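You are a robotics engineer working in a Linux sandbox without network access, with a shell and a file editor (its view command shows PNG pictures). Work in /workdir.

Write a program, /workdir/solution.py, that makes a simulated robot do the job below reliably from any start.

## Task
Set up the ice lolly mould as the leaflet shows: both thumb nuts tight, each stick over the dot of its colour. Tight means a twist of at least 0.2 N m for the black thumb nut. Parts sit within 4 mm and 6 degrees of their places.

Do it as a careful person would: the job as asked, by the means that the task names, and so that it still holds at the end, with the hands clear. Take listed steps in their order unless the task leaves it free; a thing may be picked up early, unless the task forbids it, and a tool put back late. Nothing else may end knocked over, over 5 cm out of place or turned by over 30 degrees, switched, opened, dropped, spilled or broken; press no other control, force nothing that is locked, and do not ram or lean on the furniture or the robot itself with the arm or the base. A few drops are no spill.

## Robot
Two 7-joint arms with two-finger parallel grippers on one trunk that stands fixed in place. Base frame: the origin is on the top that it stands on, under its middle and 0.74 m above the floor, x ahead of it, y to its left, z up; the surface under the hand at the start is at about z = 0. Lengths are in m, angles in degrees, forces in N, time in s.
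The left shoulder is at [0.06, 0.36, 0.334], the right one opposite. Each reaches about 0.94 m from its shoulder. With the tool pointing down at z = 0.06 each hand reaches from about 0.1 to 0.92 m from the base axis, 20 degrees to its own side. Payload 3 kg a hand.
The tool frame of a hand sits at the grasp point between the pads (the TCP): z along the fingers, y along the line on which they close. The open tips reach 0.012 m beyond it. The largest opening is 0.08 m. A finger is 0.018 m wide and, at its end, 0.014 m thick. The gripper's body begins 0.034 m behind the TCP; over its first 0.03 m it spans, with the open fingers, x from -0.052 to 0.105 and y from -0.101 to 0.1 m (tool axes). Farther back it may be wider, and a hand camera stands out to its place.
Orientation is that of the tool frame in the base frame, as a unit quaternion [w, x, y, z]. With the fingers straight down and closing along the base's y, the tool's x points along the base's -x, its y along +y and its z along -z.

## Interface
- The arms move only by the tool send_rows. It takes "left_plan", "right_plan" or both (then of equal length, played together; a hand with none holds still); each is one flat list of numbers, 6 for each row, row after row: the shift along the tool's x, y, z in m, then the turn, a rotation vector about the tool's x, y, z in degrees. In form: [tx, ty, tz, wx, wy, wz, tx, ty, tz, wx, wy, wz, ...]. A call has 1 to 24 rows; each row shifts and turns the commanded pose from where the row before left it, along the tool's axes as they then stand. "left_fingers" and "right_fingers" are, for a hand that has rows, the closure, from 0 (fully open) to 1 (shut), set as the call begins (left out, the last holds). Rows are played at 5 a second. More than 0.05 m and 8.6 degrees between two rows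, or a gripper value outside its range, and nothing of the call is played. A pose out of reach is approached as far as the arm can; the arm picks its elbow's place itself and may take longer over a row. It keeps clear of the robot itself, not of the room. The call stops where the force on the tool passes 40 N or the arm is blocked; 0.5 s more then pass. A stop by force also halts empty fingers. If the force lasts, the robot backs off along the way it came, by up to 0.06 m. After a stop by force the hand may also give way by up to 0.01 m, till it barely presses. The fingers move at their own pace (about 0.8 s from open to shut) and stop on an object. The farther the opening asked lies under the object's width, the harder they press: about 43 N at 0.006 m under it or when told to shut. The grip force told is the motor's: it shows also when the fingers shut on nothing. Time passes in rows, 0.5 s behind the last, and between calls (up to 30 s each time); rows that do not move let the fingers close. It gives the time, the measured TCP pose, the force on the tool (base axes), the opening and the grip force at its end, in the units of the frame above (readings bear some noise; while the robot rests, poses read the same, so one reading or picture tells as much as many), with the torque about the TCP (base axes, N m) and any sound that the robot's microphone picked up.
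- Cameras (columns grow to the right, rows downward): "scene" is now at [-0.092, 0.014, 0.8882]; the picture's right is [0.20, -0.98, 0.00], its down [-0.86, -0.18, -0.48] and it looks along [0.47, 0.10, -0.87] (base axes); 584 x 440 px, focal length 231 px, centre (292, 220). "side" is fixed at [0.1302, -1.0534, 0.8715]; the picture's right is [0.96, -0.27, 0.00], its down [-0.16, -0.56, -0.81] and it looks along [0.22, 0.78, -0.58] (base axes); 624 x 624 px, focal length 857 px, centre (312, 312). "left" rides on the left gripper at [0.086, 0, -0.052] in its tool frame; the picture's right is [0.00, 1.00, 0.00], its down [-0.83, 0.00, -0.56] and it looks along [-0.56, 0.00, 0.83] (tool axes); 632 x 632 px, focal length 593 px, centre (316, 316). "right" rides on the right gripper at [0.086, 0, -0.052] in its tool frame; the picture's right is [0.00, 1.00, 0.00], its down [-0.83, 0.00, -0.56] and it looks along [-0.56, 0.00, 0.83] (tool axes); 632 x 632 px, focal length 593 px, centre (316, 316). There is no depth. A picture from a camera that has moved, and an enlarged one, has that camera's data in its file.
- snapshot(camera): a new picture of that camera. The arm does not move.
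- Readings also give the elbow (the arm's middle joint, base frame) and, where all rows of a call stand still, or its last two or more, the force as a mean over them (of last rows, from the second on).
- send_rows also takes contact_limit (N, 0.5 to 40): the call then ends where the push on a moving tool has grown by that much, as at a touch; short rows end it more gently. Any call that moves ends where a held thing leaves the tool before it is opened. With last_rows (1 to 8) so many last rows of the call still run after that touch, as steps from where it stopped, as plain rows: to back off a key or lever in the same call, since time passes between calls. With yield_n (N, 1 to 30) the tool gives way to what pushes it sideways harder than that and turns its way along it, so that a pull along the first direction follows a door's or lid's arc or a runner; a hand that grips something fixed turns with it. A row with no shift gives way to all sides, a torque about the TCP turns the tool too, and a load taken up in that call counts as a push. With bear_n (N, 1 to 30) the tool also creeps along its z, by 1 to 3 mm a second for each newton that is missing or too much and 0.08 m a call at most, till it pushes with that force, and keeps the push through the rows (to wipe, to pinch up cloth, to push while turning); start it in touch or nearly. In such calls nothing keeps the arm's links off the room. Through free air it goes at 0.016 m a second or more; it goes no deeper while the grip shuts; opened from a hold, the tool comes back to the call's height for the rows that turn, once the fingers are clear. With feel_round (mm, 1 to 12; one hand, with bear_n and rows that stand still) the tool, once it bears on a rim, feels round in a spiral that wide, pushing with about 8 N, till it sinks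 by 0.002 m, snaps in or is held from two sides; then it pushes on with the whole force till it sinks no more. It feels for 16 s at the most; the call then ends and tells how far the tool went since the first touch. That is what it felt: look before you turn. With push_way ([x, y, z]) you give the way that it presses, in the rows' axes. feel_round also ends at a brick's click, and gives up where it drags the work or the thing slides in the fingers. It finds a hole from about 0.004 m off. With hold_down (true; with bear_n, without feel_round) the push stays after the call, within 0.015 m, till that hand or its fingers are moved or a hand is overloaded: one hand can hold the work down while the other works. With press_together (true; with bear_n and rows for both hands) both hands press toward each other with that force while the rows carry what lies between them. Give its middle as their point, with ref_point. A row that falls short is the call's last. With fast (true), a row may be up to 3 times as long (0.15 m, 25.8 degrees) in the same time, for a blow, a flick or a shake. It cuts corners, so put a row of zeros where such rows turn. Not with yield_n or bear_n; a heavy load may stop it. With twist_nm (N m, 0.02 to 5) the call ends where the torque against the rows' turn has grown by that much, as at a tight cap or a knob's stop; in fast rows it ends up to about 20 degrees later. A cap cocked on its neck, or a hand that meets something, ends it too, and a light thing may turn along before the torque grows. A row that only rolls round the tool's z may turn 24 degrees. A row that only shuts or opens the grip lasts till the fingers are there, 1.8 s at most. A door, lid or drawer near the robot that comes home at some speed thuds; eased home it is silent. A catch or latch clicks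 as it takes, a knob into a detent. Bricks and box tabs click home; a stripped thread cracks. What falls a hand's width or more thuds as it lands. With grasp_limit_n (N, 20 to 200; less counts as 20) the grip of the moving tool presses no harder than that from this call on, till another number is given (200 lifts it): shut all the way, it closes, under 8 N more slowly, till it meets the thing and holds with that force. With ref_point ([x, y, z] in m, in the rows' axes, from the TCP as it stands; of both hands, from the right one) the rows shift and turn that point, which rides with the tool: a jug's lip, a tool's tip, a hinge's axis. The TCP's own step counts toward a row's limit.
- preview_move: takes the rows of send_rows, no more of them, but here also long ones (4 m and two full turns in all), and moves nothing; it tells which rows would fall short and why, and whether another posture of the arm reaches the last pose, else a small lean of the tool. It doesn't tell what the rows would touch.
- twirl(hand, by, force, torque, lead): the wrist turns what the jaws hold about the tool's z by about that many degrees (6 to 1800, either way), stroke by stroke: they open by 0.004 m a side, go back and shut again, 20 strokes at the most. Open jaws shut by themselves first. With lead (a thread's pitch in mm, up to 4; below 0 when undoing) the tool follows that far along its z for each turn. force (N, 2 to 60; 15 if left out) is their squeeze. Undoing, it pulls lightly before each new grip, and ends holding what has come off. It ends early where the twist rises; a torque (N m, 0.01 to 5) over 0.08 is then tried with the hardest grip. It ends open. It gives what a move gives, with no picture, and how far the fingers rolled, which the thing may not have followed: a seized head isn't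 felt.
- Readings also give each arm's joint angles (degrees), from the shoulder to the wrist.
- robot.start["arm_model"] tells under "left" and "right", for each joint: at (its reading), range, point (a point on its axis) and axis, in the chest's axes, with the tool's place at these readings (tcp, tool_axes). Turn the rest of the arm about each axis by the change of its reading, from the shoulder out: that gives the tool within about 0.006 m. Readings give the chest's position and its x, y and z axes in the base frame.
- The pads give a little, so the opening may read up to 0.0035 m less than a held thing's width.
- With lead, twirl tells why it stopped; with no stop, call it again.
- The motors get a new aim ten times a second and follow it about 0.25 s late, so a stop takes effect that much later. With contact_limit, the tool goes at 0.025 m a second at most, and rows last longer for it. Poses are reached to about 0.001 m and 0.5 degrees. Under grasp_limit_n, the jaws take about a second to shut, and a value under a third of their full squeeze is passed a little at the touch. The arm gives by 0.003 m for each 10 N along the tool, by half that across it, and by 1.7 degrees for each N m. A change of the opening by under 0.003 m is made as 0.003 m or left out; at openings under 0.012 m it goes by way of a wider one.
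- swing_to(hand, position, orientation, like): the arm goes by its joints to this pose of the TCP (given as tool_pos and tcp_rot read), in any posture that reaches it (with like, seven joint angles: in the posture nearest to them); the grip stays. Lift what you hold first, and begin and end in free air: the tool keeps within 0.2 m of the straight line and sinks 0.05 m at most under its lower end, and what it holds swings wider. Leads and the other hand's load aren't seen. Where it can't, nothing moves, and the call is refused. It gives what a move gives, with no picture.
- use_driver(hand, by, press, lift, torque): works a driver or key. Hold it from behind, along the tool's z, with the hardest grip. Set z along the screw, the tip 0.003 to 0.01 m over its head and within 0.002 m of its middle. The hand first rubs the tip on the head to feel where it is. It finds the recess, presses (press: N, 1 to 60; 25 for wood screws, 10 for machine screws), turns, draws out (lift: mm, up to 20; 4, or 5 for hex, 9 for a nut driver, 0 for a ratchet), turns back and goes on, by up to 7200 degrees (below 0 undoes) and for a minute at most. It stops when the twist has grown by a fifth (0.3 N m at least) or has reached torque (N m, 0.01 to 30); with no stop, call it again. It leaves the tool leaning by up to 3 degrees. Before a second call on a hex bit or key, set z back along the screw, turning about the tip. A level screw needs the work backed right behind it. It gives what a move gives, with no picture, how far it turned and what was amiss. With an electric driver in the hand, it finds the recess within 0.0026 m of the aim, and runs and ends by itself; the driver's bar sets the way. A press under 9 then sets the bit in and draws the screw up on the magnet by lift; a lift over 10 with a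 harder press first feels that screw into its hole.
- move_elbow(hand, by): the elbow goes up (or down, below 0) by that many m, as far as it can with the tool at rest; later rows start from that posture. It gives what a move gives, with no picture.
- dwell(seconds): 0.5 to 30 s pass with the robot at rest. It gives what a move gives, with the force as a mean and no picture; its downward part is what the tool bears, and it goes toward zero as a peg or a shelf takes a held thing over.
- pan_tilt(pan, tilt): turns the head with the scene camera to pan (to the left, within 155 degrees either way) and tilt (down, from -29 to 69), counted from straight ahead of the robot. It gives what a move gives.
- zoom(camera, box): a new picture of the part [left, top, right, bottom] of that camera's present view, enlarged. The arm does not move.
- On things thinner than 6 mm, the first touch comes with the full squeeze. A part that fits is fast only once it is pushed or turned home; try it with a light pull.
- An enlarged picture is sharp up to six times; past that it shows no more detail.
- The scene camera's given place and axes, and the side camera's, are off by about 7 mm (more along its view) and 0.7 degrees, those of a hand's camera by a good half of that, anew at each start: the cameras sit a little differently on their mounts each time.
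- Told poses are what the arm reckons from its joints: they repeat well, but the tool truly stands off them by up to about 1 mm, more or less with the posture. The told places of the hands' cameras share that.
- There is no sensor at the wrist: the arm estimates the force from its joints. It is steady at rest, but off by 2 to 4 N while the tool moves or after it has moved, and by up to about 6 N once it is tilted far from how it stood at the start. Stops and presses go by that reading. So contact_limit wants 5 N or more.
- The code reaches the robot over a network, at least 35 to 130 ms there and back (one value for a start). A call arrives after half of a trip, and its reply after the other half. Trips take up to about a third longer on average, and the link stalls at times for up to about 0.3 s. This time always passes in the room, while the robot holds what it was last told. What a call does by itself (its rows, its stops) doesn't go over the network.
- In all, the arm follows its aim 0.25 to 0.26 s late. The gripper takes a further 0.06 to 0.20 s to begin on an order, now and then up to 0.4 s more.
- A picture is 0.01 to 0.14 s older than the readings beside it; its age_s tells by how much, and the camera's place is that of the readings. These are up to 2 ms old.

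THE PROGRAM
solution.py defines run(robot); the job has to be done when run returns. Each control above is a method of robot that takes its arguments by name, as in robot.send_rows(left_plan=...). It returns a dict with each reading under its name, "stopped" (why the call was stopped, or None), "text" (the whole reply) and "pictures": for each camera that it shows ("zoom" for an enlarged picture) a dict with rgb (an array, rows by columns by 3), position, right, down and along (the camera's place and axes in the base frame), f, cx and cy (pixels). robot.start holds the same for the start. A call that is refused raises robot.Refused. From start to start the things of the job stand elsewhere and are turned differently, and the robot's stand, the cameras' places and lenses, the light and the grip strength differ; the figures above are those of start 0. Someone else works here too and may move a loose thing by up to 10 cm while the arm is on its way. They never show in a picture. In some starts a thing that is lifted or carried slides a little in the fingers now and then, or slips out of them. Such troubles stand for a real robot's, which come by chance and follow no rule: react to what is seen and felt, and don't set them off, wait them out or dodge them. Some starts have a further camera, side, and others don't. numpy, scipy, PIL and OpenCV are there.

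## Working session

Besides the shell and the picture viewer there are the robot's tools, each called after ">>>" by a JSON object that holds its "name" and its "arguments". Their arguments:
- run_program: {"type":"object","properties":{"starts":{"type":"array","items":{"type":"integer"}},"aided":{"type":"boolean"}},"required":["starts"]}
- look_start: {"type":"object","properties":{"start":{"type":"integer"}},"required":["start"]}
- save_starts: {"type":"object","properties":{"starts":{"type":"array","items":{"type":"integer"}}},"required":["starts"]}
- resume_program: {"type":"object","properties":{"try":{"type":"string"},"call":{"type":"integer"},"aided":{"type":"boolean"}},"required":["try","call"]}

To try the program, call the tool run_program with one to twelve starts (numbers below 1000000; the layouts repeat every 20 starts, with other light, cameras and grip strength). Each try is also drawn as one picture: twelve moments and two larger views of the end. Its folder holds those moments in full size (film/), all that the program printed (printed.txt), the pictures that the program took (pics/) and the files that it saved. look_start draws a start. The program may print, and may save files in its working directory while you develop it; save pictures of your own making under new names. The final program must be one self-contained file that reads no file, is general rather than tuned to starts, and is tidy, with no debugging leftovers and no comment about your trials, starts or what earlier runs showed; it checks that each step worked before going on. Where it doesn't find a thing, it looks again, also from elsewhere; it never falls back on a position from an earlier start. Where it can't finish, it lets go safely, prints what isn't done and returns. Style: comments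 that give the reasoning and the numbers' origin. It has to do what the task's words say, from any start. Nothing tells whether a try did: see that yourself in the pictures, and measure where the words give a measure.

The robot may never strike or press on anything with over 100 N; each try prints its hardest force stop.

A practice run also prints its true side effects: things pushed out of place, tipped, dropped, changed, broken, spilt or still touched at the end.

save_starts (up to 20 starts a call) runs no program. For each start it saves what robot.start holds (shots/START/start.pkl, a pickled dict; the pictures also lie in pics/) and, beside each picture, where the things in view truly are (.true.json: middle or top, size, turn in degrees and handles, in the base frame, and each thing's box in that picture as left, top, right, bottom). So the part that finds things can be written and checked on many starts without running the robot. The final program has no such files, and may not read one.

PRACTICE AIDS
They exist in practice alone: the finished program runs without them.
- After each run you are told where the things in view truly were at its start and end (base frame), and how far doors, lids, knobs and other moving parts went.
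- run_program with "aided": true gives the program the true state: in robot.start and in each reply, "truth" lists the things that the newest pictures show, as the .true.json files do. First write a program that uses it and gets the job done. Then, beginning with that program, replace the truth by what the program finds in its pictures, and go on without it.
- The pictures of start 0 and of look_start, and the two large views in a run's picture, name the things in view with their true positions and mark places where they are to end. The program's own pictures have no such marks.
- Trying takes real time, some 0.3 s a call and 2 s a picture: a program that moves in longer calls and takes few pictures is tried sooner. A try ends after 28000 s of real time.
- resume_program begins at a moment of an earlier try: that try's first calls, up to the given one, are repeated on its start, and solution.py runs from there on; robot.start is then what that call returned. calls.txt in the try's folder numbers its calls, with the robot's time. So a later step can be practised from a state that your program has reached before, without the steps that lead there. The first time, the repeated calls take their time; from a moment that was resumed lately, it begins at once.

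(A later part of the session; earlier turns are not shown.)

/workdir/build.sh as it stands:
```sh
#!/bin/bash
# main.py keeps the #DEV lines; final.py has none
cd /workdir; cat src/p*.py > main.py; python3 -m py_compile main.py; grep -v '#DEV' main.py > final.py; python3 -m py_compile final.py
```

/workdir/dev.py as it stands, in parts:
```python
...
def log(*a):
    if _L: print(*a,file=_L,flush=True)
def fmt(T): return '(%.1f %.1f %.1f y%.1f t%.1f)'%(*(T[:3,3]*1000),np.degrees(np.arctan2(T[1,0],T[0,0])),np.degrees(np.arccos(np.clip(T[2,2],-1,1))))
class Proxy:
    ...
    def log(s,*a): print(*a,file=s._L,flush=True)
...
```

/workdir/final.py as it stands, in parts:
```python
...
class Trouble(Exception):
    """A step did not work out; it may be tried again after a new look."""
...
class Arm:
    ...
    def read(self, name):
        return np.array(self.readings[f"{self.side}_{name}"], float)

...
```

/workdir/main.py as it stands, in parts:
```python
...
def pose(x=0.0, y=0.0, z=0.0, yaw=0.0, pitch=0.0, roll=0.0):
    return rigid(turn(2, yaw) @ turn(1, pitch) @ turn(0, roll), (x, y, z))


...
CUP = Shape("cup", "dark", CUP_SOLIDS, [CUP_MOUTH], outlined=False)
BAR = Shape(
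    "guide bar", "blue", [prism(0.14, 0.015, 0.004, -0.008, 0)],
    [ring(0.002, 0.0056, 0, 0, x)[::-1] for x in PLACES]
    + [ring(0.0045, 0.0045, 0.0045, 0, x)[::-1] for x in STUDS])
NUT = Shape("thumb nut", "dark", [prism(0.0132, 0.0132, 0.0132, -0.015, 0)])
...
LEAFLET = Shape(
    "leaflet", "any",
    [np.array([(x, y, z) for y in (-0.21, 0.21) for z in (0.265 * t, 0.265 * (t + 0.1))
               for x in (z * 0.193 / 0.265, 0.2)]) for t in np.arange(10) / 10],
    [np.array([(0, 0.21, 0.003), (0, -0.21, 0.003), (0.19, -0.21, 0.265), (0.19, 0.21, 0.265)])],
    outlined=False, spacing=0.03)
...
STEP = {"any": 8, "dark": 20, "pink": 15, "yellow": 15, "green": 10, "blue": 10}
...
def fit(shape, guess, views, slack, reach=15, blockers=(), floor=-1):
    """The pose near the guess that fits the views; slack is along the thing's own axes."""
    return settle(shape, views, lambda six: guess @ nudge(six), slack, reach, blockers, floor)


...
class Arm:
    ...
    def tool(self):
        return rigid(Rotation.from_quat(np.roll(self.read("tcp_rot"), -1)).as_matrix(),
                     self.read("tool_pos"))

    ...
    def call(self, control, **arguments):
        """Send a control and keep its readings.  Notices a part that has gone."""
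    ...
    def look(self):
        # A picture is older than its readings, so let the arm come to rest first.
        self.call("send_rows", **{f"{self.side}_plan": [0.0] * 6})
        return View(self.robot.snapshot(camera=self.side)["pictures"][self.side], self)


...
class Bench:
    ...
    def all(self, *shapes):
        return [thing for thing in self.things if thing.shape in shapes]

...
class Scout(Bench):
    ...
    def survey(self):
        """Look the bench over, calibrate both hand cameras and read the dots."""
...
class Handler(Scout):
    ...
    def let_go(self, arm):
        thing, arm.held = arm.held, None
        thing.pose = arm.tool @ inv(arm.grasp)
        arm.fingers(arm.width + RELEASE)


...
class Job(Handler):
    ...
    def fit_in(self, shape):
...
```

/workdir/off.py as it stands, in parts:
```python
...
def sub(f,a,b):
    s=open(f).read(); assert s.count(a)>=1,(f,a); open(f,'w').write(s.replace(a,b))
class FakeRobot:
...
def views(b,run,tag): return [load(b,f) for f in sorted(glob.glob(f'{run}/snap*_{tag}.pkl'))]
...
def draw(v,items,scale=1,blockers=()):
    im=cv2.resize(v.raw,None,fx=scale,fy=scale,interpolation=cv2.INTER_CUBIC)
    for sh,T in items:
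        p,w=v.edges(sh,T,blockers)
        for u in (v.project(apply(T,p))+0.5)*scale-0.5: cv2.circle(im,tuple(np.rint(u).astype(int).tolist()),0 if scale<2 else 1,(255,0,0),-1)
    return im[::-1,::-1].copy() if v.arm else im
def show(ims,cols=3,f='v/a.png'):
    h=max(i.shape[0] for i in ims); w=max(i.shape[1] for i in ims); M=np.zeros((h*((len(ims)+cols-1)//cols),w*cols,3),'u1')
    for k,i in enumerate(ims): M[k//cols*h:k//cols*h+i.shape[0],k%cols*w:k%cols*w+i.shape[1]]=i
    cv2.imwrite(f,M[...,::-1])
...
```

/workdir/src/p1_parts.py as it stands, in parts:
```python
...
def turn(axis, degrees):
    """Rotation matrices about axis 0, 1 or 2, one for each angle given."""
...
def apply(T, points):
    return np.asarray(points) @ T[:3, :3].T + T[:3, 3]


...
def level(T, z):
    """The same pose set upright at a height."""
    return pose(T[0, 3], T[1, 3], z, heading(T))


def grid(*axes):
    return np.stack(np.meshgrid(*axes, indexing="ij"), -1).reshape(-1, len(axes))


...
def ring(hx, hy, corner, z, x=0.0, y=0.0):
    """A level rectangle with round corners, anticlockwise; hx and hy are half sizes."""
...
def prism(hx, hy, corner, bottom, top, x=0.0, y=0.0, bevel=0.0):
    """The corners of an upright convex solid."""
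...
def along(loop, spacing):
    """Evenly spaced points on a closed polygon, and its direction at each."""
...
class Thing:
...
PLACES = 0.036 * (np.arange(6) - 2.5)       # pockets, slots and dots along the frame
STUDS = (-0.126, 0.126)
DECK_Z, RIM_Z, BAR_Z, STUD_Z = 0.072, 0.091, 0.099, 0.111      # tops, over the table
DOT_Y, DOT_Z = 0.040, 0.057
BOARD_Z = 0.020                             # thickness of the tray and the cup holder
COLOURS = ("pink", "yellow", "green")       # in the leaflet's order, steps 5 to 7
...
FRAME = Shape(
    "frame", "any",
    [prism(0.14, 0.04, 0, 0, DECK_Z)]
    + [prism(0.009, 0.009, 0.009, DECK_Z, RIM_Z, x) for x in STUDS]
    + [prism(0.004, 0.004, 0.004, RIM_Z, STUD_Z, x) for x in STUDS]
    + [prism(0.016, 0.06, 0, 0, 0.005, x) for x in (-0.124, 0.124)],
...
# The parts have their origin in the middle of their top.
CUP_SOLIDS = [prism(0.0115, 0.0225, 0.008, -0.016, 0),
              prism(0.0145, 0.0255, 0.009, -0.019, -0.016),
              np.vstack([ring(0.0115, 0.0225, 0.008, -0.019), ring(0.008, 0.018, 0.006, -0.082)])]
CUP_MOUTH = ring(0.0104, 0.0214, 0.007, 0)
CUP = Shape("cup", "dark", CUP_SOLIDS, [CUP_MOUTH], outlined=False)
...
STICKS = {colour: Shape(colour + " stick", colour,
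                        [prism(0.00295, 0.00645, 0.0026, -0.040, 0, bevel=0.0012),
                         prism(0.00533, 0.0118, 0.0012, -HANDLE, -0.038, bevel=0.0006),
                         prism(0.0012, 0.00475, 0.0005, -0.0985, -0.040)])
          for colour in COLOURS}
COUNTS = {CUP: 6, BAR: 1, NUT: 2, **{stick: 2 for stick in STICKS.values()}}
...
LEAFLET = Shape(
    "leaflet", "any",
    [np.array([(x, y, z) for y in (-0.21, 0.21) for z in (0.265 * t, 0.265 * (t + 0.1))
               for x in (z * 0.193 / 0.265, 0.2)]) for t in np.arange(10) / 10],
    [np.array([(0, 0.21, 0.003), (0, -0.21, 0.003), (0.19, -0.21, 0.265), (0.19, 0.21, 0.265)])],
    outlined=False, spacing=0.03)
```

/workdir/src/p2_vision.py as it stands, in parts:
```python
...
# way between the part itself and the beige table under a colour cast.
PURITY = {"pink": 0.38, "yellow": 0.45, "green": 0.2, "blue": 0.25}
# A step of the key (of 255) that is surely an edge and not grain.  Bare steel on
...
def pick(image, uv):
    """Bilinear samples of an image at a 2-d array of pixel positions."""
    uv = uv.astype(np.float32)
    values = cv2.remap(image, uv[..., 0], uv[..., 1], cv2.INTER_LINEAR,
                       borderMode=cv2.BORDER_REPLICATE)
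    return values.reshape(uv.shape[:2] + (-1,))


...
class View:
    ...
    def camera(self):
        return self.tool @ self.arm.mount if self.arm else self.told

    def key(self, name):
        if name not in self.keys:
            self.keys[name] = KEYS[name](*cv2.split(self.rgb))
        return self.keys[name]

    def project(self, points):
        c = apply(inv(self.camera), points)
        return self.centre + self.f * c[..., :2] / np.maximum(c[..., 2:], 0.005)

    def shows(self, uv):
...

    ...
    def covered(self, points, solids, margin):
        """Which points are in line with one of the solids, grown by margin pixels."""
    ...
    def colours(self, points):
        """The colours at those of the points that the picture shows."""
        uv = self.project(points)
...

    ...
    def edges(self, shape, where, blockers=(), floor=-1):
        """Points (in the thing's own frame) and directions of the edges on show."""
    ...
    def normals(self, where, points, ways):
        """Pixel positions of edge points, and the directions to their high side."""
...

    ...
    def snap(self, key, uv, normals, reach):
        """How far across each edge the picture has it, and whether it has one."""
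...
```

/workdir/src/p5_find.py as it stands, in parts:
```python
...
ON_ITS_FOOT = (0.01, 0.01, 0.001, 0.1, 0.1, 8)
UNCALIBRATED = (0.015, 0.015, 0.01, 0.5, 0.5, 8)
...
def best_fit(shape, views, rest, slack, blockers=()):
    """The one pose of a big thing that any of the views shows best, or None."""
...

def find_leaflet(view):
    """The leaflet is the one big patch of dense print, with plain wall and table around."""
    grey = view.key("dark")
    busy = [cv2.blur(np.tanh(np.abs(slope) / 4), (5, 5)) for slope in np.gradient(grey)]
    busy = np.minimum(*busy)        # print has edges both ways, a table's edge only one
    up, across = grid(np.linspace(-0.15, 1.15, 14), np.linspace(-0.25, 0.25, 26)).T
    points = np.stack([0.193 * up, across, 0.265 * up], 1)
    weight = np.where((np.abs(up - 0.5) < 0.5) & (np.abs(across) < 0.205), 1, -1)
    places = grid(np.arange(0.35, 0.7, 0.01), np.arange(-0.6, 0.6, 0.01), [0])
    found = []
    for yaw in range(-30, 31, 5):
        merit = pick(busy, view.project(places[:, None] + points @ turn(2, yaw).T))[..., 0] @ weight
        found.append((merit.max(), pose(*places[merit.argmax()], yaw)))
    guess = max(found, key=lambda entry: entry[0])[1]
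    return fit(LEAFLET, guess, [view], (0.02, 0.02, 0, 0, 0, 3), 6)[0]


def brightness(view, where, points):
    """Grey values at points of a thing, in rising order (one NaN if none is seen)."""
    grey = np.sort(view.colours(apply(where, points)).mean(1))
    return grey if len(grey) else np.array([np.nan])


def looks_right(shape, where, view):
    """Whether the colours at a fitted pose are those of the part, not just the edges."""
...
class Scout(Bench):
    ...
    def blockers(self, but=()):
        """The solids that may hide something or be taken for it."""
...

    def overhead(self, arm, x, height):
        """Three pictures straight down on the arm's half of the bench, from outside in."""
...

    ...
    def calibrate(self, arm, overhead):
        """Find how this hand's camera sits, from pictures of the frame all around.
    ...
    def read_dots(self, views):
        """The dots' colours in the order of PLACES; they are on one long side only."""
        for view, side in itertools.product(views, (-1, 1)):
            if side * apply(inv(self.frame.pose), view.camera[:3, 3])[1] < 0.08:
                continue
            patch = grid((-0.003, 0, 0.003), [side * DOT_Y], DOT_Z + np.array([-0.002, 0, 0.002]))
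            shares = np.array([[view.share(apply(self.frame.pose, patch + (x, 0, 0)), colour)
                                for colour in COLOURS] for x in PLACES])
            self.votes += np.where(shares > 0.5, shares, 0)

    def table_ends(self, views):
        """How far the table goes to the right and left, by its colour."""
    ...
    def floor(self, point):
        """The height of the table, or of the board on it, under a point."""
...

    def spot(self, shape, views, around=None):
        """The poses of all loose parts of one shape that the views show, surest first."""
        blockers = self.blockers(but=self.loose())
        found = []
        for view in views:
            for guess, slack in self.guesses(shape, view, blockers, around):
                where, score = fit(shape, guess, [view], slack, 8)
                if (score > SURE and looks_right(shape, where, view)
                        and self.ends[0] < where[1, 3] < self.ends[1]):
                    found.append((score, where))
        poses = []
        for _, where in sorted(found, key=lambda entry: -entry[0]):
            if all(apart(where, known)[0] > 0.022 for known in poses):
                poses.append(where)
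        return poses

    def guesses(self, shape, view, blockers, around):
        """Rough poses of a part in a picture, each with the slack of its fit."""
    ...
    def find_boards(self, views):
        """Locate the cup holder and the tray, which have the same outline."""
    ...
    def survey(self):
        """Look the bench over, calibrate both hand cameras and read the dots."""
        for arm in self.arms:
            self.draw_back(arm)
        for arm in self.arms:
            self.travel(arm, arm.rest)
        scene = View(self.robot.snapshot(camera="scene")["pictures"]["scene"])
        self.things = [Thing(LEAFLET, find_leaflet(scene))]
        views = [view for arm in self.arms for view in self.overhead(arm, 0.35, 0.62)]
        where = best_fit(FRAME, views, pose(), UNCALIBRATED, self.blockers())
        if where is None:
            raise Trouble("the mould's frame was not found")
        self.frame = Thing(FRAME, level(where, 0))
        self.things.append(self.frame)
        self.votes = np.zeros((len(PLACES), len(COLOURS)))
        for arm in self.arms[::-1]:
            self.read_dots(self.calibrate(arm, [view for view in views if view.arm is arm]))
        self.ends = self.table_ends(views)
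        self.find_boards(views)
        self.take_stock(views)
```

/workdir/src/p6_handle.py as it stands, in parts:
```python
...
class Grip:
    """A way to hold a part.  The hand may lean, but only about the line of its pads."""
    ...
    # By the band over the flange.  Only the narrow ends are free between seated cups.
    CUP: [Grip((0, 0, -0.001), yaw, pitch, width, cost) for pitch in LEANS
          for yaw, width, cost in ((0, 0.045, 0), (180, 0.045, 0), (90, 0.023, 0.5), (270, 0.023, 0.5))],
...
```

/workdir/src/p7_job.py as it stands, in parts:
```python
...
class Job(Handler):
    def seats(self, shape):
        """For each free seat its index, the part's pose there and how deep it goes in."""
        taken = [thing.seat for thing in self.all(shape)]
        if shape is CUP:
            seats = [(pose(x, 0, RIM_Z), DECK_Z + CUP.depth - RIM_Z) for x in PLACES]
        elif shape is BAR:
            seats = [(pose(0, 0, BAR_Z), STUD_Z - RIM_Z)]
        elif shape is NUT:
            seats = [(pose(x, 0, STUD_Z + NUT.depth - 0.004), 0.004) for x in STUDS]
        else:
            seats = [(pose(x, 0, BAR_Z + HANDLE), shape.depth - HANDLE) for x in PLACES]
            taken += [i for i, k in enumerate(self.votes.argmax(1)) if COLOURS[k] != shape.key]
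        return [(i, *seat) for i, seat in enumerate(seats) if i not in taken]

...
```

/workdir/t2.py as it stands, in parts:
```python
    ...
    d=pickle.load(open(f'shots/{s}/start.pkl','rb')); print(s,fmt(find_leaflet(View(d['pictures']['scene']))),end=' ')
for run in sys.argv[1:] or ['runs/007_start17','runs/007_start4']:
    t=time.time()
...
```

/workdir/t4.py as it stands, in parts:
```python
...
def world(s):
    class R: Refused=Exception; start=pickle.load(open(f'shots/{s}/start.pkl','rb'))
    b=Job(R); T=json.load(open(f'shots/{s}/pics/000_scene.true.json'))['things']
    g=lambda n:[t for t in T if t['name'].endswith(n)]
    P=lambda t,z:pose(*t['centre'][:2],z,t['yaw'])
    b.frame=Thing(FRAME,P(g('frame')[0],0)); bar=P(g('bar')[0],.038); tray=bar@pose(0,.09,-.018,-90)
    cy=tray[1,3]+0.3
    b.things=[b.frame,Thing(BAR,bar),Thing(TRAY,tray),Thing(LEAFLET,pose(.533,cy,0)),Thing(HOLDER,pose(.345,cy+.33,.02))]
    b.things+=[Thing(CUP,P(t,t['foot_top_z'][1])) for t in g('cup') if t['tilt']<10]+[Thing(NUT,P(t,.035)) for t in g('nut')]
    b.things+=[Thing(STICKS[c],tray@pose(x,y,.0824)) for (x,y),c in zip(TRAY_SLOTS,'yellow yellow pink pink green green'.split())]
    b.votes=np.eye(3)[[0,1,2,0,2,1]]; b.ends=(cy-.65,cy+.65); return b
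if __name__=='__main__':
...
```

```bash
cd /workdir && export OMP_NUM_THREADS=1 && sed -i 's/Grip((0, 0, -0.014), yaw, pitch, 0.006)/Grip((0, 0, -0.008), yaw, pitch, 0.006)/' src/p6_handle.py && ./build.sh && sed -i 's/th.seat=i; th.pose=down.where/th.seat=i; th.pose=raised(down.where,-0.008*(sh is NUT))/' t4.py && cat > solution.py <<'E'
import sys,pickle,traceback
sys.path.insert(0,'/workdir')
from main import *
import dev
def run(robot):
    robot=dev.Proxy(robot); b=Job(robot)
    robot.tag='survey'; b.survey()
    b.all(LEAFLET)[0].pose=pose(.533,0,0)
    for th in b.things: log(th.shape.name,fmt(th.pose))
    def tr(n): log('TRUTH',[(t['centre'],t['yaw'],t['tilt'],t['foot_top_z']) for t in robot.truth if t['name'].endswith(n)])
    robot.tag='cup'
    for _ in range(2): b.fit_in(CUP); tr('cup')
    robot.tag='bar'; b.fit_in(BAR); tr('bar')
    robot.tag='nut'; arm,th,i=b.fit_in(NUT); arm.look(); tr('nut')
    b.let_go(arm); arm.look(); tr('nut')
    for k in range(3):
        r=arm.call('twirl',hand=arm.side,by=360,force=15,torque=0.3,lead=1.25); arm.look(); tr('nut'); tr('frame')
E
(python3 t4.py 0 1 4 9 11 > /tmp/a & python3 t4.py 14 15 16 17 18 > /tmp/b; wait; cat /tmp/a /tmp/b)
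```

```text
0 r0/0.0 r0/0.1 r0/0.0 l0/1.6 r30/4.5 l15/5.0 | l0/2.5 | l30/4.5 l15/2.3 | r0/0.0 l0/1.4 | r0/0.2 l0/0.0 | r0/0.2 l0/0.4 | 39s
1 l0/0.0 l0/0.0 l15/2.1 l15/3.1 l30/6.3 [cup NONE] | r0/5.2 | r15/4.4 r45/8.8 | r0/2.7 r30/4.5 | r15/3.5 r30/5.3 | r15/4.2 r15/5.8 | 31s
4 l0/0.5 l0/0.2 l0/0.0 r15/3.4 r0/2.4 [cup NONE] | r0/5.6 | l15/2.2 r30/6.9 | r30/4.5 r15/2.8 | l0/0.1 r0/0.7 | r15/4.4 r15/3.4 | 34s
9 r0/0.3 l0/0.1 l0/0.0 l0/0.0 l15/2.1 r30/5.5 | r0/4.1 | l15/2.3 r30/7.3 | r0/0.4 r15/4.0 | l0/0.1 l15/2.5 | r0/2.5 r15/5.0 | 31s
11 r0/0.0 l0/0.7 r15/2.6 r15/2.5 l15/2.5 [cup NONE] | r0/2.5 | l15/2.6 [thumb nut NONE] | r0/1.3 l0/1.6 | l0/0.8 [yellow stick NONE] | r0/1.8 r15/5.6 | 30s
14 r0/0.1 l0/0.0 r0/0.1 r0/0.5 l15/2.5 [cup NONE] | r0/4.6 | l15/2.0 r30/6.8 | l0/0.3 r0/0.7 | l0/0.0 l15/2.1 | r0/0.4 r15/3.3 | 40s
15 r0/0.0 l0/0.0 l0/0.1 l0/0.9 l15/2.1 r15/5.1 | r0/2.5 | l15/3.5 [thumb nut NONE] | r0/0.2 r15/3.4 | r0/0.8 r15/4.6 | r0/1.7 r15/2.9 | 29s
16 l0/0.1 l0/0.1 r0/1.5 l15/2.2 r15/3.4 l30/5.2 | r0/2.7 | r15/6.0 [thumb nut NONE] | r0/0.7 r30/4.4 | r15/2.1 [yellow stick NONE] | r0/1.5 r15/2.5 | 29s
17 r30/5.5 l30/5.1 l30/4.5 l15/2.8 l0/1.7 [cup NONE] | r0/2.1 | r30/4.6 r0/1.3 | r15/2.1 r0/0.0 | r15/2.1 l0/0.3 | r0/0.3 r0/0.2 | 34s
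18 l0/1.8 l0/1.6 l0/0.7 l0/0.5 l0/0.3 [cup NONE] | [guide bar NONE] | l15/3.0 l15/5.3 | l0/2.8 l15/2.1 | l0/1.3 l0/0.1 | r15/5.5 r15/4.7 | 37s
```

>>> {"name": "run_program", "arguments": {"starts": [7], "aided": true}}

```text
start 7: the program crashed; ended at 114 s after 61 calls; force stops 0; side effects: none; picture: runs/008_start7/film.png
truly, at the start (base frame, m): lolly mould frame middle [0.297, 0.0, 0.056], turned -93.0 degrees; lolly mould cup middle [0.15, 0.147, 0.041], turned -176.0 degrees; lolly stick middle [0.37, -0.268, 0.055], turned -89.0 degrees; lolly mould cup middle [0.16, 0.046, 0.041], turned -25.0 degrees; lolly stick middle [0.449, -0.207, 0.055], turned -89.0 degrees; lolly mould cup middle [0.472, 0.004, 0.041], turned -3.0 degrees; lolly stick middle [0.371, -0.328, 0.055], turned -89.0 degrees; lolly mould cup middle [0.468, 0.522, 0.041], turned 36.0 degrees; lolly stick middle [0.45, -0.267, 0.055], turned -89.0 degrees; lolly mould cup middle [0.509, 0.289, 0.041], turned -169.0 degrees; lolly stick middle [0.451, -0.327, 0.055], turned -89.0 degrees; lolly mould cup middle [0.441, -0.072, 0.041], turned 7.0 degrees; lolly stick middle [0.369, -0.208, 0.055], turned -89.0 degrees; stick guide bar middle [0.352, -0.391, 0.034], turned 1.0 degrees; black thumb nut middle [0.265, -0.222, 0.028], turned -89.0 degrees; black thumb nut middle [0.266, -0.302, 0.028], turned -89.0 degrees
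truly, at the end (base frame, m): lolly mould frame middle [0.297, 0.0, 0.056], turned -93.0 degrees; lolly mould cup middle [0.15, 0.147, 0.041], turned -176.0 degrees; lolly stick middle [0.37, -0.268, 0.055], turned -89.0 degrees; lolly mould cup middle [0.16, 0.046, 0.041], turned -25.0 degrees; lolly stick middle [0.449, -0.207, 0.055], turned -89.0 degrees; lolly mould cup middle [0.472, 0.004, 0.041], turned -3.0 degrees; lolly stick middle [0.371, -0.328, 0.055], turned -89.0 degrees; lolly mould cup middle [0.468, 0.521, 0.041], turned 37.0 degrees; lolly stick middle [0.45, -0.267, 0.055], turned -89.0 degrees; lolly mould cup middle [0.509, 0.289, 0.041], turned -169.0 degrees; lolly stick middle [0.451, -0.327, 0.055], turned -89.0 degrees; lolly mould cup middle [0.441, -0.072, 0.041], turned 7.0 degrees; lolly stick middle [0.369, -0.208, 0.055], turned -89.0 degrees; stick guide bar middle [0.352, -0.391, 0.034], turned 1.0 degrees; black thumb nut middle [0.265, -0.222, 0.028], turned -89.0 degrees; black thumb nut middle [0.266, -0.302, 0.028], turned -89.0 degrees
Traceback (most recent call last):
  File "solution.py", line 12, in run
    for _ in range(2): b.fit_in(CUP); tr('cup')
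                       ~~~~~~~~^^^^^
  File "/workdir/main.py", line 1247, in fit_in
    self.pick_up(thing, up)
    ~~~~~~~~~~~~^^^^^^^^^^^
  File "/workdir/main.py", line 1161, in pick_up
    raise Trouble(f"the fingers did not close squarely on the {name}")
main.Trouble: the fingers did not close squarely on the cup
```

```bash
cd /workdir && tail -40 runs/008_start7/log.txt | cut -c1-220
```

```text
  #42 snapshot {'camera': 'left'}
  #43 69.1 (60) swing_to l  p[0.3018, 0.0764, 0.2595] F[0.4, -0.5, 1.7] g0.08/0.1 q[48, -25, 2, 156, 1, 49, -45]
  #44 69.8 (61) send_rows l  p[0.3018, 0.0763, 0.2601] F[0.4, 0.3, 1.5] g0.08/0.0 q[48, -25, 2, 156, 1, 49, -45]
  #45 snapshot {'camera': 'left'}
  #46 73.2 (64) swing_to l  p[0.2201, 0.0048, 0.2598] F[1.1, -0.2, 0.9] g0.08/0.1 q[64, -22, 2, 153, 1, 49, 62]
  #47 73.9 (65) send_rows l  p[0.2202, 0.0048, 0.2598] F[1.1, -0.1, 1.1] g0.08/0.0 q[64, -22, 2, 153, 1, 49, 62]
  #48 snapshot {'camera': 'left'}
  #49 80.7 (70) swing_to l  p[0.3249, -0.0715, 0.2593] F[-1.2, 0.1, 1.0] g0.08/0.1 q[73, -2, -14, 132, -1, 50, -190]
  #50 81.4 (71) send_rows l  p[0.3248, -0.0715, 0.2594] F[-1.1, 0.1, 1.0] g0.08/0.1 q[73, -2, -14, 132, -1, 50, -190]
  #51 snapshot {'camera': 'left'}
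leaflet (533.0 0.0 0.0 y0.0 t0.0)
frame (296.8 -0.1 0.0 y86.7 t0.0)
cup holder (345.6 330.2 18.6 y90.1 t0.0)
tray (350.9 -301.3 18.5 y-89.5 t0.0)
cup (467.1 521.6 82.0 y36.5 t0.0)
cup (151.2 148.0 81.9 y3.6 t0.0)
cup (508.2 288.9 82.0 y11.7 t0.0)
cup (160.7 46.7 81.9 y156.1 t0.0)
cup (440.4 -72.3 82.0 y6.8 t0.0)
cup (471.6 2.5 81.9 y-3.3 t0.0)
guide bar (351.3 -391.0 37.0 y0.5 t0.0)
thumb nut (265.7 -301.8 34.9 y0.4 t0.0)
thumb nut (265.1 -222.0 34.9 y-0.6 t0.0)
pink stick (370.1 -270.2 100.9 y-88.9 t2.9)
pink stick (450.1 -269.6 100.9 y-88.9 t2.9)
green stick (370.7 -328.1 100.9 y-88.7 t0.5)
green stick (451.8 -327.4 100.9 y-88.5 t0.5)
PLAN cup left 0.1 0.0 (0.0 0.0 -1.0 y-0.0 t180.0) 0
  #52 103.0 (104) send_rows l {'grasp_limit_n': 200, 'fingers': 0.238} p[0.3248, -0.0715, 0.2594] F[-1.1, 0.0, 1.1] g0.0609/0.1 q[73, -2, -14, 132, -1, 50, -190]
  #53 106.0 (106) swing_to l  p[0.4663, 0.5217, 0.2309] F[1.4, 0.1, -2.4] g0.0609/0.2 q[-6, -11, -16, 147, -4, 43, -162]
  #54 106.8 (107) send_rows l  p[0.4672, 0.5216, 0.2309] F[1.4, -0.1, -2.0] g0.0609/0.0 q[-6, -10, -16, 147, -4, 44, -162]
  #55 snapshot {'camera': 'left'}
see cup (467.1 521.6 82.0 y36.5 t0.0) (469.5 522.3 82.0 y36.4 t0.0) 0.98 True
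  #56 108.4 (109) send_rows l  p[0.4697, 0.5228, 0.1157] F[0.9, 0.8, 1.9] g0.0609/0.1 q[-5, 7, -16, 149, 5, 24, -169]
  #57 109.2 (109) send_rows l  p[0.4698, 0.5226, 0.1162] F[0.8, 0.8, 1.9] g0.0609/0.0 q[-5, 7, -16, 149, 5, 24, -169]
  #58 snapshot {'camera': 'left'}
see cup (469.5 522.3 82.0 y36.4 t0.0) (470.5 523.0 81.1 y36.5 t0.0) 0.96 True
  #59 111.4 (111) send_rows l {'contact_limit': 8} p[0.4708, 0.5228, 0.0802] F[0.3, 0.0, 0.7] g0.0609/0.0 q[-7, 13, -13, 148, 10, 19, -172]
  #60 113.1 (113) send_rows l {'grasp_limit_n': 200, 'fingers': 1.0} p[0.4708, 0.5228, 0.0802] F[0.3, 0.0, 0.7] g0.0499/39.4 q[-7, 13, -13, 148, 10, 19, -172]
  #61 114.1 (114) send_rows l {'grasp_limit_n': 200, 'fingers': 0.238} p[0.4708, 0.5228, 0.0802] F[0.3, -0.1, 0.6] g0.0609/0.0 q[-7, 13, -13, 148, 10, 19, -172]
```

```bash
cd /workdir && export OMP_NUM_THREADS=1 && python3 - <<'E'
from off import sub
sub('src/p1_parts.py','= 0.072, 0.091, 0.099, 0.111','= 0.075, 0.091, 0.099, 0.111')
sub('src/p1_parts.py','0.040, 0.057','0.040, 0.060')
sub('src/p1_parts.py','''[prism(0.0115, 0.0225, 0.008, -0.016, 0),
              prism(0.0145, 0.0255, 0.009, -0.019, -0.016),
              np.vstack([ring(0.0115, 0.0225, 0.008, -0.019)''','''[prism(0.0115, 0.0225, 0.008, -0.013, 0),
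              prism(0.0145, 0.0255, 0.009, -0.016, -0.013),
              np.vstack([ring(0.0115, 0.0225, 0.008, -0.016)''')
sub('src/p1_parts.py','-0.0985, -0.040','-0.102, -0.040')
sub('src/p5_find.py','0.0824','0.086')
sub('src/p6_handle.py','CUP: [Grip((0, 0, -0.001), yaw','CUP: [Grip((0, 0, 0.001 + 0.003 * bool(pitch)), yaw')
E
./build.sh; python3 t3.py | tail -2; cat >> off.py <<'E'
def resurvey(run):
    """repeat the survey's reckoning on the saved pictures of a run"""
    b=Job(FakeRobot(run)); A=views(b,run,'survey'); sc=[v for v in A if not v.arm][0]; A=[v for v in A if v.arm]
    V=[v for v in A if v.tool[2,3]>.45]
    b.things=[Thing(LEAFLET,find_leaflet(sc))]
    b.frame=Thing(FRAME,level(best_fit(FRAME,V,pose(),UNCALIBRATED,b.blockers()),0)); b.things.append(b.frame); b.votes=np.zeros((6,3))
    for a in b.arms[::-1]:
        L=[v for v in A if v.arm is a and v not in V]+[None]*4; b.view_of=lambda *x:L.pop(0)
        b.read_dots(b.calibrate(a,[v for v in V if v.arm is a]))
    b.ends=b.table_ends(V); b.find_boards(V); return b,V,sc
E
cat > t5.py <<'E'
from off import *
run='runs/008_start7'; b,V,sc=resurvey(run)
for v in views(b,run,'cup'): print(fmt(fit(CUP,pose(.468,.522,.082,36),[v],ON_ITS_FOOT,25)[0]))
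for v in V[3:]:
  for g,sl in b.guesses(STICKS['yellow'],v,[],None):
    w,s=fit(STICKS['yellow'],g,[v],sl,8,floor=.02)
    if s>.2: print(fmt(w),round(s,2),looks_right(STICKS['yellow'],w,v),v.colours(apply(w,grid([0],[0],np.linspace(-.04,-.005,4)))).round().tolist())
show([draw(v,[(LEAFLET,b.things[0].pose),(LEAFLET,pose(.533,0,0))]) for v in [sc,V[2],V[5]]])
E
python3 t5.py
```

```text
[ 2.887  6.374  2.565  1.195  5.321 11.786 37.955 41.019  1.234  4.759] 0.14664678411183527
['(370.4 -270.3 105.7 y-89.4 t2.7)', '(449.6 -209.2 105.8 y-89.1 t2.7)', '(371.1 -330.3 105.8 y-89.4 t2.8)', '(450.3 -269.4 105.8 y-88.9 t2.7)', '(451.0 -329.4 105.8 y-89.5 t2.7)', '(369.7 -210.2 105.8 y-89.3 t2.6)']
(468.8 521.8 83.7 y36.4 t0.0)
(469.9 522.5 84.4 y36.3 t0.0)
(370.2 -211.0 106.9 y-89.7 t2.8) 0.91 False [[164.0, 137.0, 65.0], [166.0, 140.0, 67.0], [166.0, 138.0, 62.0], [187.0, 156.0, 51.0]]
(449.6 -210.3 106.9 y-88.2 t3.3) 0.95 False [[166.0, 138.0, 62.0], [164.0, 137.0, 63.0], [163.0, 137.0, 61.0], [183.0, 153.0, 50.0]]
(369.7 -209.0 106.9 y-89.5 t1.2) 1.0 False [[173.0, 148.0, 69.0], [175.0, 150.0, 71.0], [176.0, 150.0, 66.0], [190.0, 159.0, 53.0]]
(449.4 -208.2 106.9 y-90.6 t1.7) 0.94 False [[166.0, 140.0, 61.0], [164.0, 139.0, 63.0], [166.0, 139.0, 59.0], [186.0, 157.0, 50.0]]
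```

View /workdir/v/a.png

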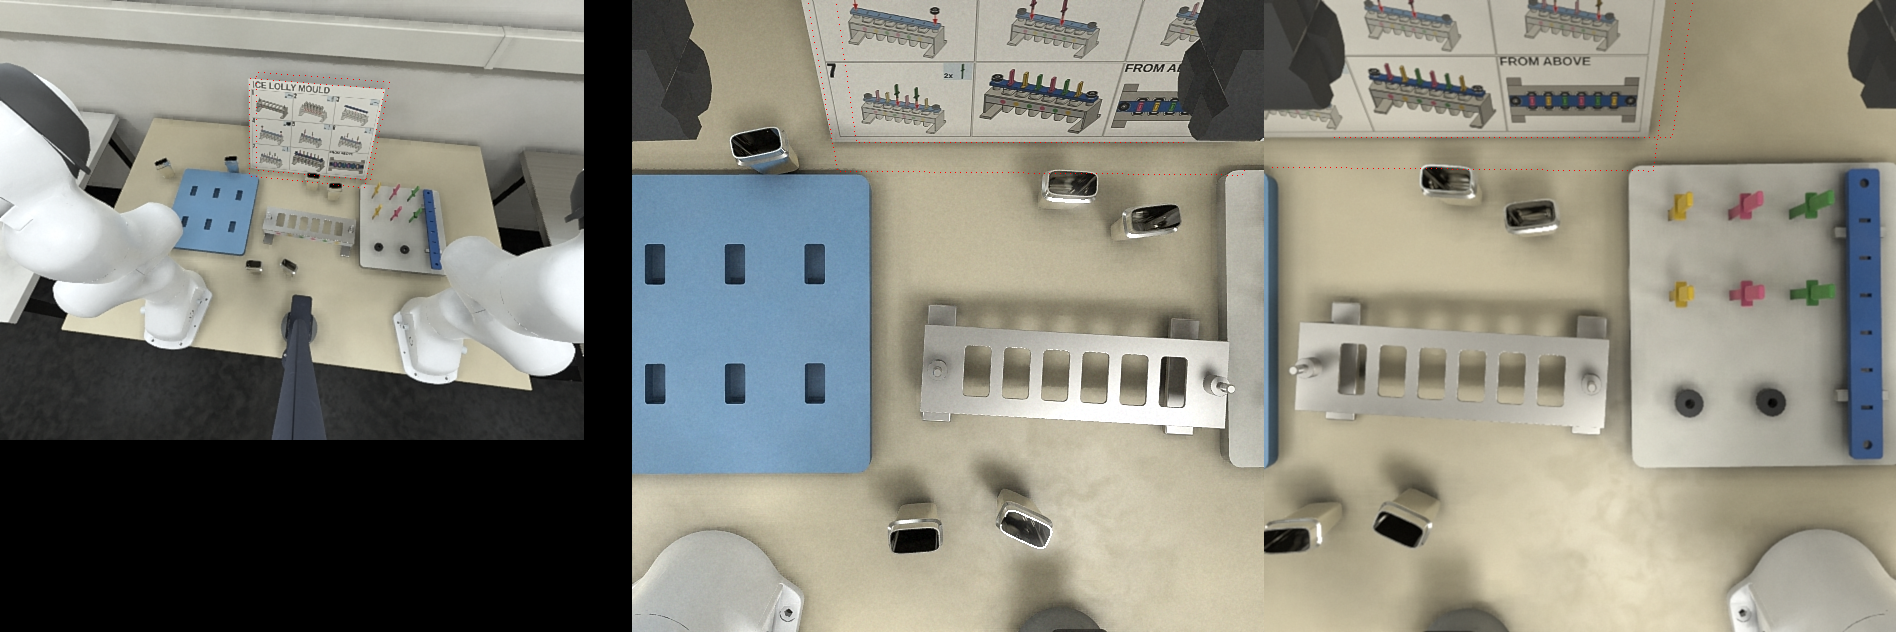

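```bash
cd /workdir && export OMP_NUM_THREADS=1
python3 - <<'E'
from off import sub
s=open('src/p5_find.py').read()
a=s.index('def find_leaflet'); b=s.index('def brightness')
s=s[:a]+'''def find_leaflet(views):
    """The leaflet is the one big patch of dense print, with plain wall and table around."""
    up, across = grid(np.linspace(-0.15, 1.15, 14), np.linspace(-0.25, 0.25, 26)).T
    points = np.stack([0.193 * up, across, 0.265 * up], 1)
    weight = np.where((np.abs(up - 0.5) < 0.5) & (np.abs(across) < 0.205), 1, -1)
    places = grid(np.arange(0.35, 0.7, 0.02), np.arange(-0.6, 0.6, 0.02), [0])
    yaws = (0, -10, 10, -20, 20)        # it faces the robot, to be read
    merit = np.zeros((len(yaws), len(places)))
    for view in views:
        # Print has edges both ways within a few cm, a table's edge only one.
        size = (int(view.f / 40),) * 2
        busy = np.minimum(*(cv2.blur(np.float32(np.abs(slope) > 4), size)
                            for slope in np.gradient(view.key("dark"))))
        for k, yaw in enumerate(yaws):
            uv = view.project(places[:, None] + points @ turn(2, yaw).T)
            merit[k] += (np.sqrt(pick(busy, uv)[..., 0].clip(0)) - 0.2) * view.shows(uv) @ weight
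    k, i = np.unravel_index(merit.argmax(), merit.shape)
    where = pose(*places[i], yaws[k])
    for reach in (40, 15):
        where = fit(LEAFLET, where, views, (0.02, 0.02, 0, 0, 0, 5), reach)[0]
    return where


'''+s[b:]
open('src/p5_find.py','w').write(s)
sub('src/p1_parts.py','"leaflet", "any",','"leaflet", "blue",      # white paper is bluer than the beige table')
sub('src/p5_find.py','''        self.things = [Thing(LEAFLET, find_leaflet(scene))]
        views = [view for arm in self.arms for view in self.overhead(arm, 0.35, 0.62)]
''','''        views = [view for arm in self.arms for view in self.overhead(arm, 0.35, 0.62)]
        self.things = [Thing(LEAFLET, find_leaflet([scene, *views]))]
''')
sub('src/p2_vision.py','"yellow": 0.45','"yellow": 0.33')
sub('src/p5_find.py','''            self.votes += np.where(shares > 0.5, shares, 0)
''','''            votes[side] += np.where(shares > 0.5, shares, 0)
        # The bare side mirrors the table and may pass for yellow, but not for all three.
        votes = max(votes.values(), key=lambda v: v.sum(0).min())
        self.dots = [COLOURS[k] for k in votes.argmax(1)]
        if not votes.max(1).all() or any(self.dots.count(c) != COUNTS[STICKS[c]] for c in COLOURS):
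            raise Trouble("the dots on the frame could not be read")
''')
sub('src/p5_find.py','''        for view, side in itertools.product(views, (-1, 1)):''','''        votes = {side: np.zeros((len(PLACES), len(COLOURS))) for side in (-1, 1)}
        for view, side in itertools.product(views, votes):''')
sub('src/p5_find.py','''        self.votes = np.zeros((len(PLACES), len(COLOURS)))
        for arm in self.arms[::-1]:
            self.read_dots(self.calibrate(arm, [view for view in views if view.arm is arm]))
''','''        self.read_dots([view for arm in self.arms[::-1]
                        for view in self.calibrate(arm, [v for v in views if v.arm is arm])])
''')
sub('src/p5_find.py','where, score = fit(shape, guess, [view], slack, 8)','where, score = fit(shape, guess, [view], slack, 8, floor=self.floor(guess[:3, 3]) - 0.002)')
sub('src/p7_job.py','[i for i, k in enumerate(self.votes.argmax(1)) if COLOURS[k] != shape.key]','[i for i, dot in enumerate(self.dots) if dot != shape.key]')
sub('t4.py','b.votes=np.eye(3)[[0,1,2,0,2,1]]','b.dots=[COLOURS[k] for k in (0,1,2,0,2,1)]')
sub('t4.py','.0824','.086')
sub('off.py','find_leaflet(sc)','find_leaflet([sc,*V])')
sub('off.py',"b.votes=np.zeros((6,3))","W=[]")
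sub('off.py',"b.read_dots(b.calibrate(a,[v for v in V if v.arm is a]))\n","W+=b.calibrate(a,[v for v in V if v.arm is a])\n    b.read_dots(W)\n")
sub('off.py',"A=views(b,run,'survey');","A=views(b,run,'survey')+views(b,run,'scene')+views(b,run,'frame');")
E
./build.sh; cat > t5.py <<'E'
from off import *
for run in ['runs/007_start4','runs/007_start17','runs/008_start7']:
    t=time.time(); b,V,sc=resurvey(run); print(fmt(b.things[0].pose),b.dots,time.time()-t)
from scipy.optimize import least_squares
for v in views(b,run,'cup'):
    w,s=fit(CUP,pose(.468,.522,.082,36),[v],(.01,.01,0,0,0,8),25)
    p,ws=v.edges(CUP,w); uv,n=v.normals(w,p,ws); a,seen=v.snap('dark',uv,n,6); a=a*norm(v.camera[:3,3]-w[:3,3])/v.f*1000
    print(fmt(w),s,[round(np.median(a[k&seen]),2) for k in (p[:,0]>.0103,p[:,0]<-.0103,p[:,1]>.021,p[:,1]<-.021,(abs(p[:,0])<.0095)&(abs(p[:,1])<.0205))])
    im=draw(v,[(CUP,w)],2)
show([im[100:900,300:1000]],1)
E
python3 t5.py
```

```text
(506.2 -148.6 0.0 y-11.9 t0.0) ['yellow', 'green', 'pink', 'green', 'yellow', 'pink'] 12.168874740600586
(529.7 190.3 0.0 y8.4 t0.0) ['pink', 'yellow', 'green', 'pink', 'green', 'yellow'] 11.87505292892456
(503.5 84.3 0.0 y-25.1 t0.0) ['yellow', 'green', 'pink', 'green', 'yellow', 'pink'] 11.247797966003418
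(468.1 521.7 82.0 y36.3 t0.0) 0.8225806451612904 [np.float64(-0.06), np.float64(-0.07), np.float64(0.04), np.float64(-0.95), np.float64(-0.48)]
(467.6 521.7 82.0 y36.4 t0.0) 0.7142857142857143 [np.float64(-0.22), np.float64(-0.23), np.float64(0.05), np.float64(-1.25), np.float64(-0.44)]
```

View /workdir/v/a.png

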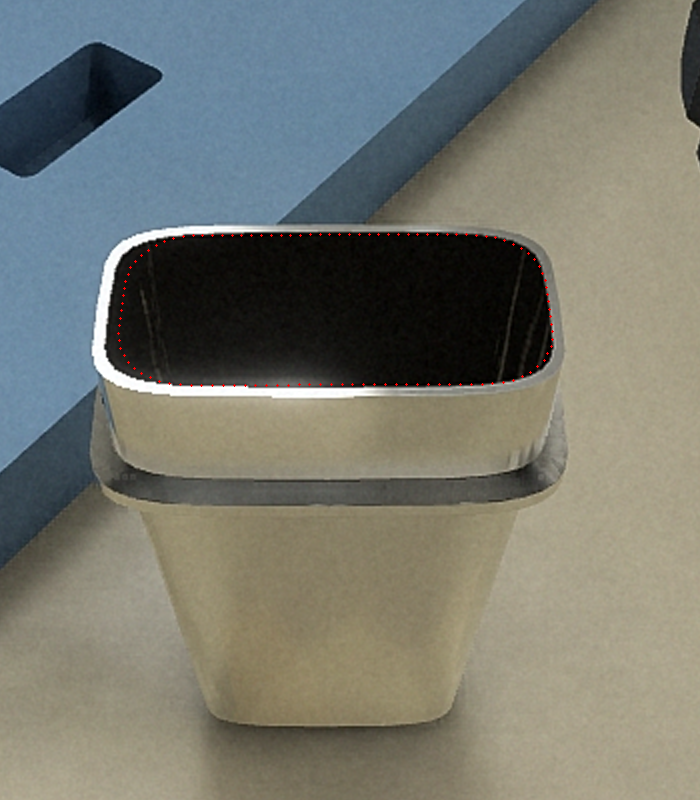

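```bash
cd /workdir && export OMP_NUM_THREADS=1 && sed -i 's/CUP_MOUTH = ring(0.0104, 0.0214, 0.007, 0)/CUP_MOUTH = ring(0.0106, 0.0219, 0.007, 0)/' src/p1_parts.py && ./build.sh && cat > t6.py <<'E'
from off import *
ims=[]
for run in ['runs/007_start4','runs/008_start7']:
    b=Job(FakeRobot(run)); A=views(b,run,'scene')+views(b,run,'survey'); A=[v for v in A if not v.arm or v.tool[2,3]>.45]
    for view in [A[0],A[2],A[3],A[6]]:
        g=-view.key('dark'); ink=cv2.morphologyEx(g,cv2.MORPH_BLACKHAT,np.ones((5,5)))
        size=(int(view.f/40),)*2
        busy=np.minimum(*(cv2.blur(np.float32(np.abs(s)>4),size) for s in np.gradient(g)))
        ims.append(cv2.resize(np.dstack([np.sqrt(busy.clip(0))*255,g*.6,g*.6]).astype('u1'),None,fx=.55,fy=.55))
show(ims,4)
E
python3 t6.py
```

```text
(no output)
```

View /workdir/v/a.png

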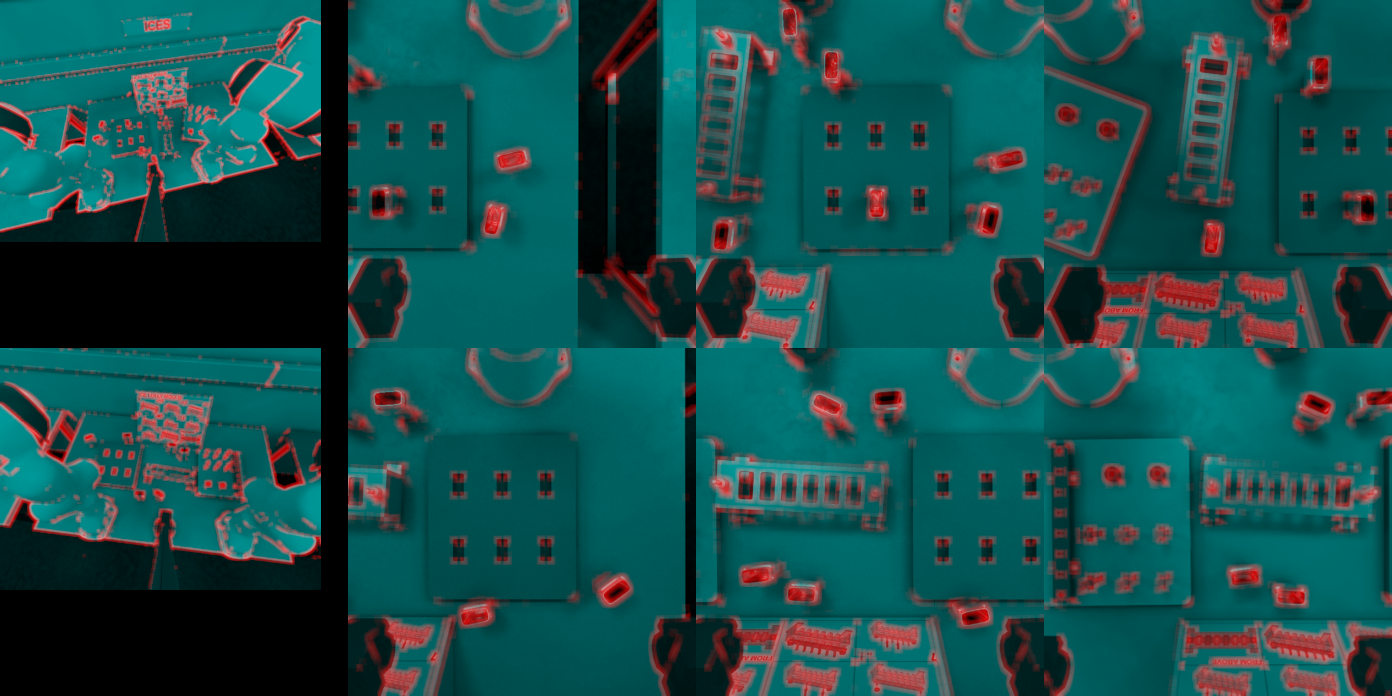

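```bash
cd /workdir && export OMP_NUM_THREADS=1 && python3 - <<'E'
from off import sub
s=open('src/p5_find.py').read()
a=s.index('def find_leaflet'); b=s.index('def brightness')
s=s[:a]+'''def find_leaflet(scene, views):
    """The leaflet: roughly as the one big patch of print, then by its white border."""
    def on_sheet(up, across):
        return np.stack([0.193 * up, across, 0.265 * up.clip(0)], 1)

    # Print has edges both ways, a table's edge only one.
    busy = np.minimum(*(cv2.blur(np.tanh(np.abs(slope) / 4), (5, 5))
                        for slope in np.gradient(scene.key("dark"))))
    up, across = grid(np.linspace(-0.15, 1.15, 14), np.linspace(-0.25, 0.25, 26)).T
    weight = np.where((np.abs(up - 0.5) < 0.5) & (np.abs(across) < 0.205), 1, -1)
    places = grid(np.arange(0.35, 0.7, 0.01), np.arange(-0.6, 0.6, 0.01), [0])
    merit = pick(busy, scene.project(places[:, None] + on_sheet(up, across)))[..., 0] @ weight

    # Pairs of points 0.008 m to either side of the lower half of its border.
    border, ways = along(np.array([(0, 0.21), (0, -0.21), (0.33, -0.21), (0.33, 0.21)]), 0.015)
    pairs = [(border + step * ways[:, ::-1] * (-1, 1))[border[:, 0] < 0.16] for step in (0.008, -0.008)]
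    pairs = np.array([on_sheet(side[:, 0] / 0.33, side[:, 1]) for side in pairs])
    shifts = np.arange(-0.07, 0.071, 0.007)
    poses = [pose(*places[merit.argmax()] + (x, y, 0), yaw)
             for x, y, yaw in grid(shifts, shifts, range(-12, 13, 3))]
    points = np.array([apply(where, pairs) for where in poses])
    merit = np.zeros(len(poses))
    for view in views:
        uv = view.project(points)
        seen = (view.shows(uv) & ~view.covered(points, view.fingers, 3)).all(1)
        paper, table = (pick(view.key("blue"), uv[:, k])[..., 0] for k in (0, 1))
        merit += (np.tanh((paper - table) / STEP["blue"]) * seen).sum(1)
    return poses[merit.argmax()]


'''+s[b:]
open('src/p5_find.py','w').write(s)
sub('src/p5_find.py','find_leaflet([scene, *views])','find_leaflet(scene, views)')
sub('off.py','find_leaflet([sc,*V])','find_leaflet(sc,V)')
sub('src/p1_parts.py','"leaflet", "blue",      # white paper is bluer than the beige table','"leaflet", "any",')
sub('src/p1_parts.py','''    [np.array([(0, 0.21, 0.003), (0, -0.21, 0.003), (0.19, -0.21, 0.265), (0.19, 0.21, 0.265)])],
''','')
E
./build.sh; cat > t6.py <<'E'
from off import *
for run in sys.argv[1:]:
    b=Job(FakeRobot(run)); A=views(b,run,'scene')+views(b,run,'survey'); A=[v for v in A if not v.arm or v.tool[2,3]>.45]
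    t=time.time(); print(run,fmt(find_leaflet(A[0],A[1:7])),round(time.time()-t,1))
E
python3 t6.py runs/007_start* runs/008_start7; sed -i '/LEAFLET/d' solution.py
```

```text
runs/007_start17 (511.0 184.0 0.0 y0.0 t0.0) 0.7
runs/007_start18 (510.0 -123.0 0.0 y0.0 t0.0) 0.4
runs/007_start4 (526.0 -170.0 0.0 y0.0 t0.0) 0.6
runs/008_start7 (536.0 35.0 0.0 y0.0 t0.0) 0.7
```

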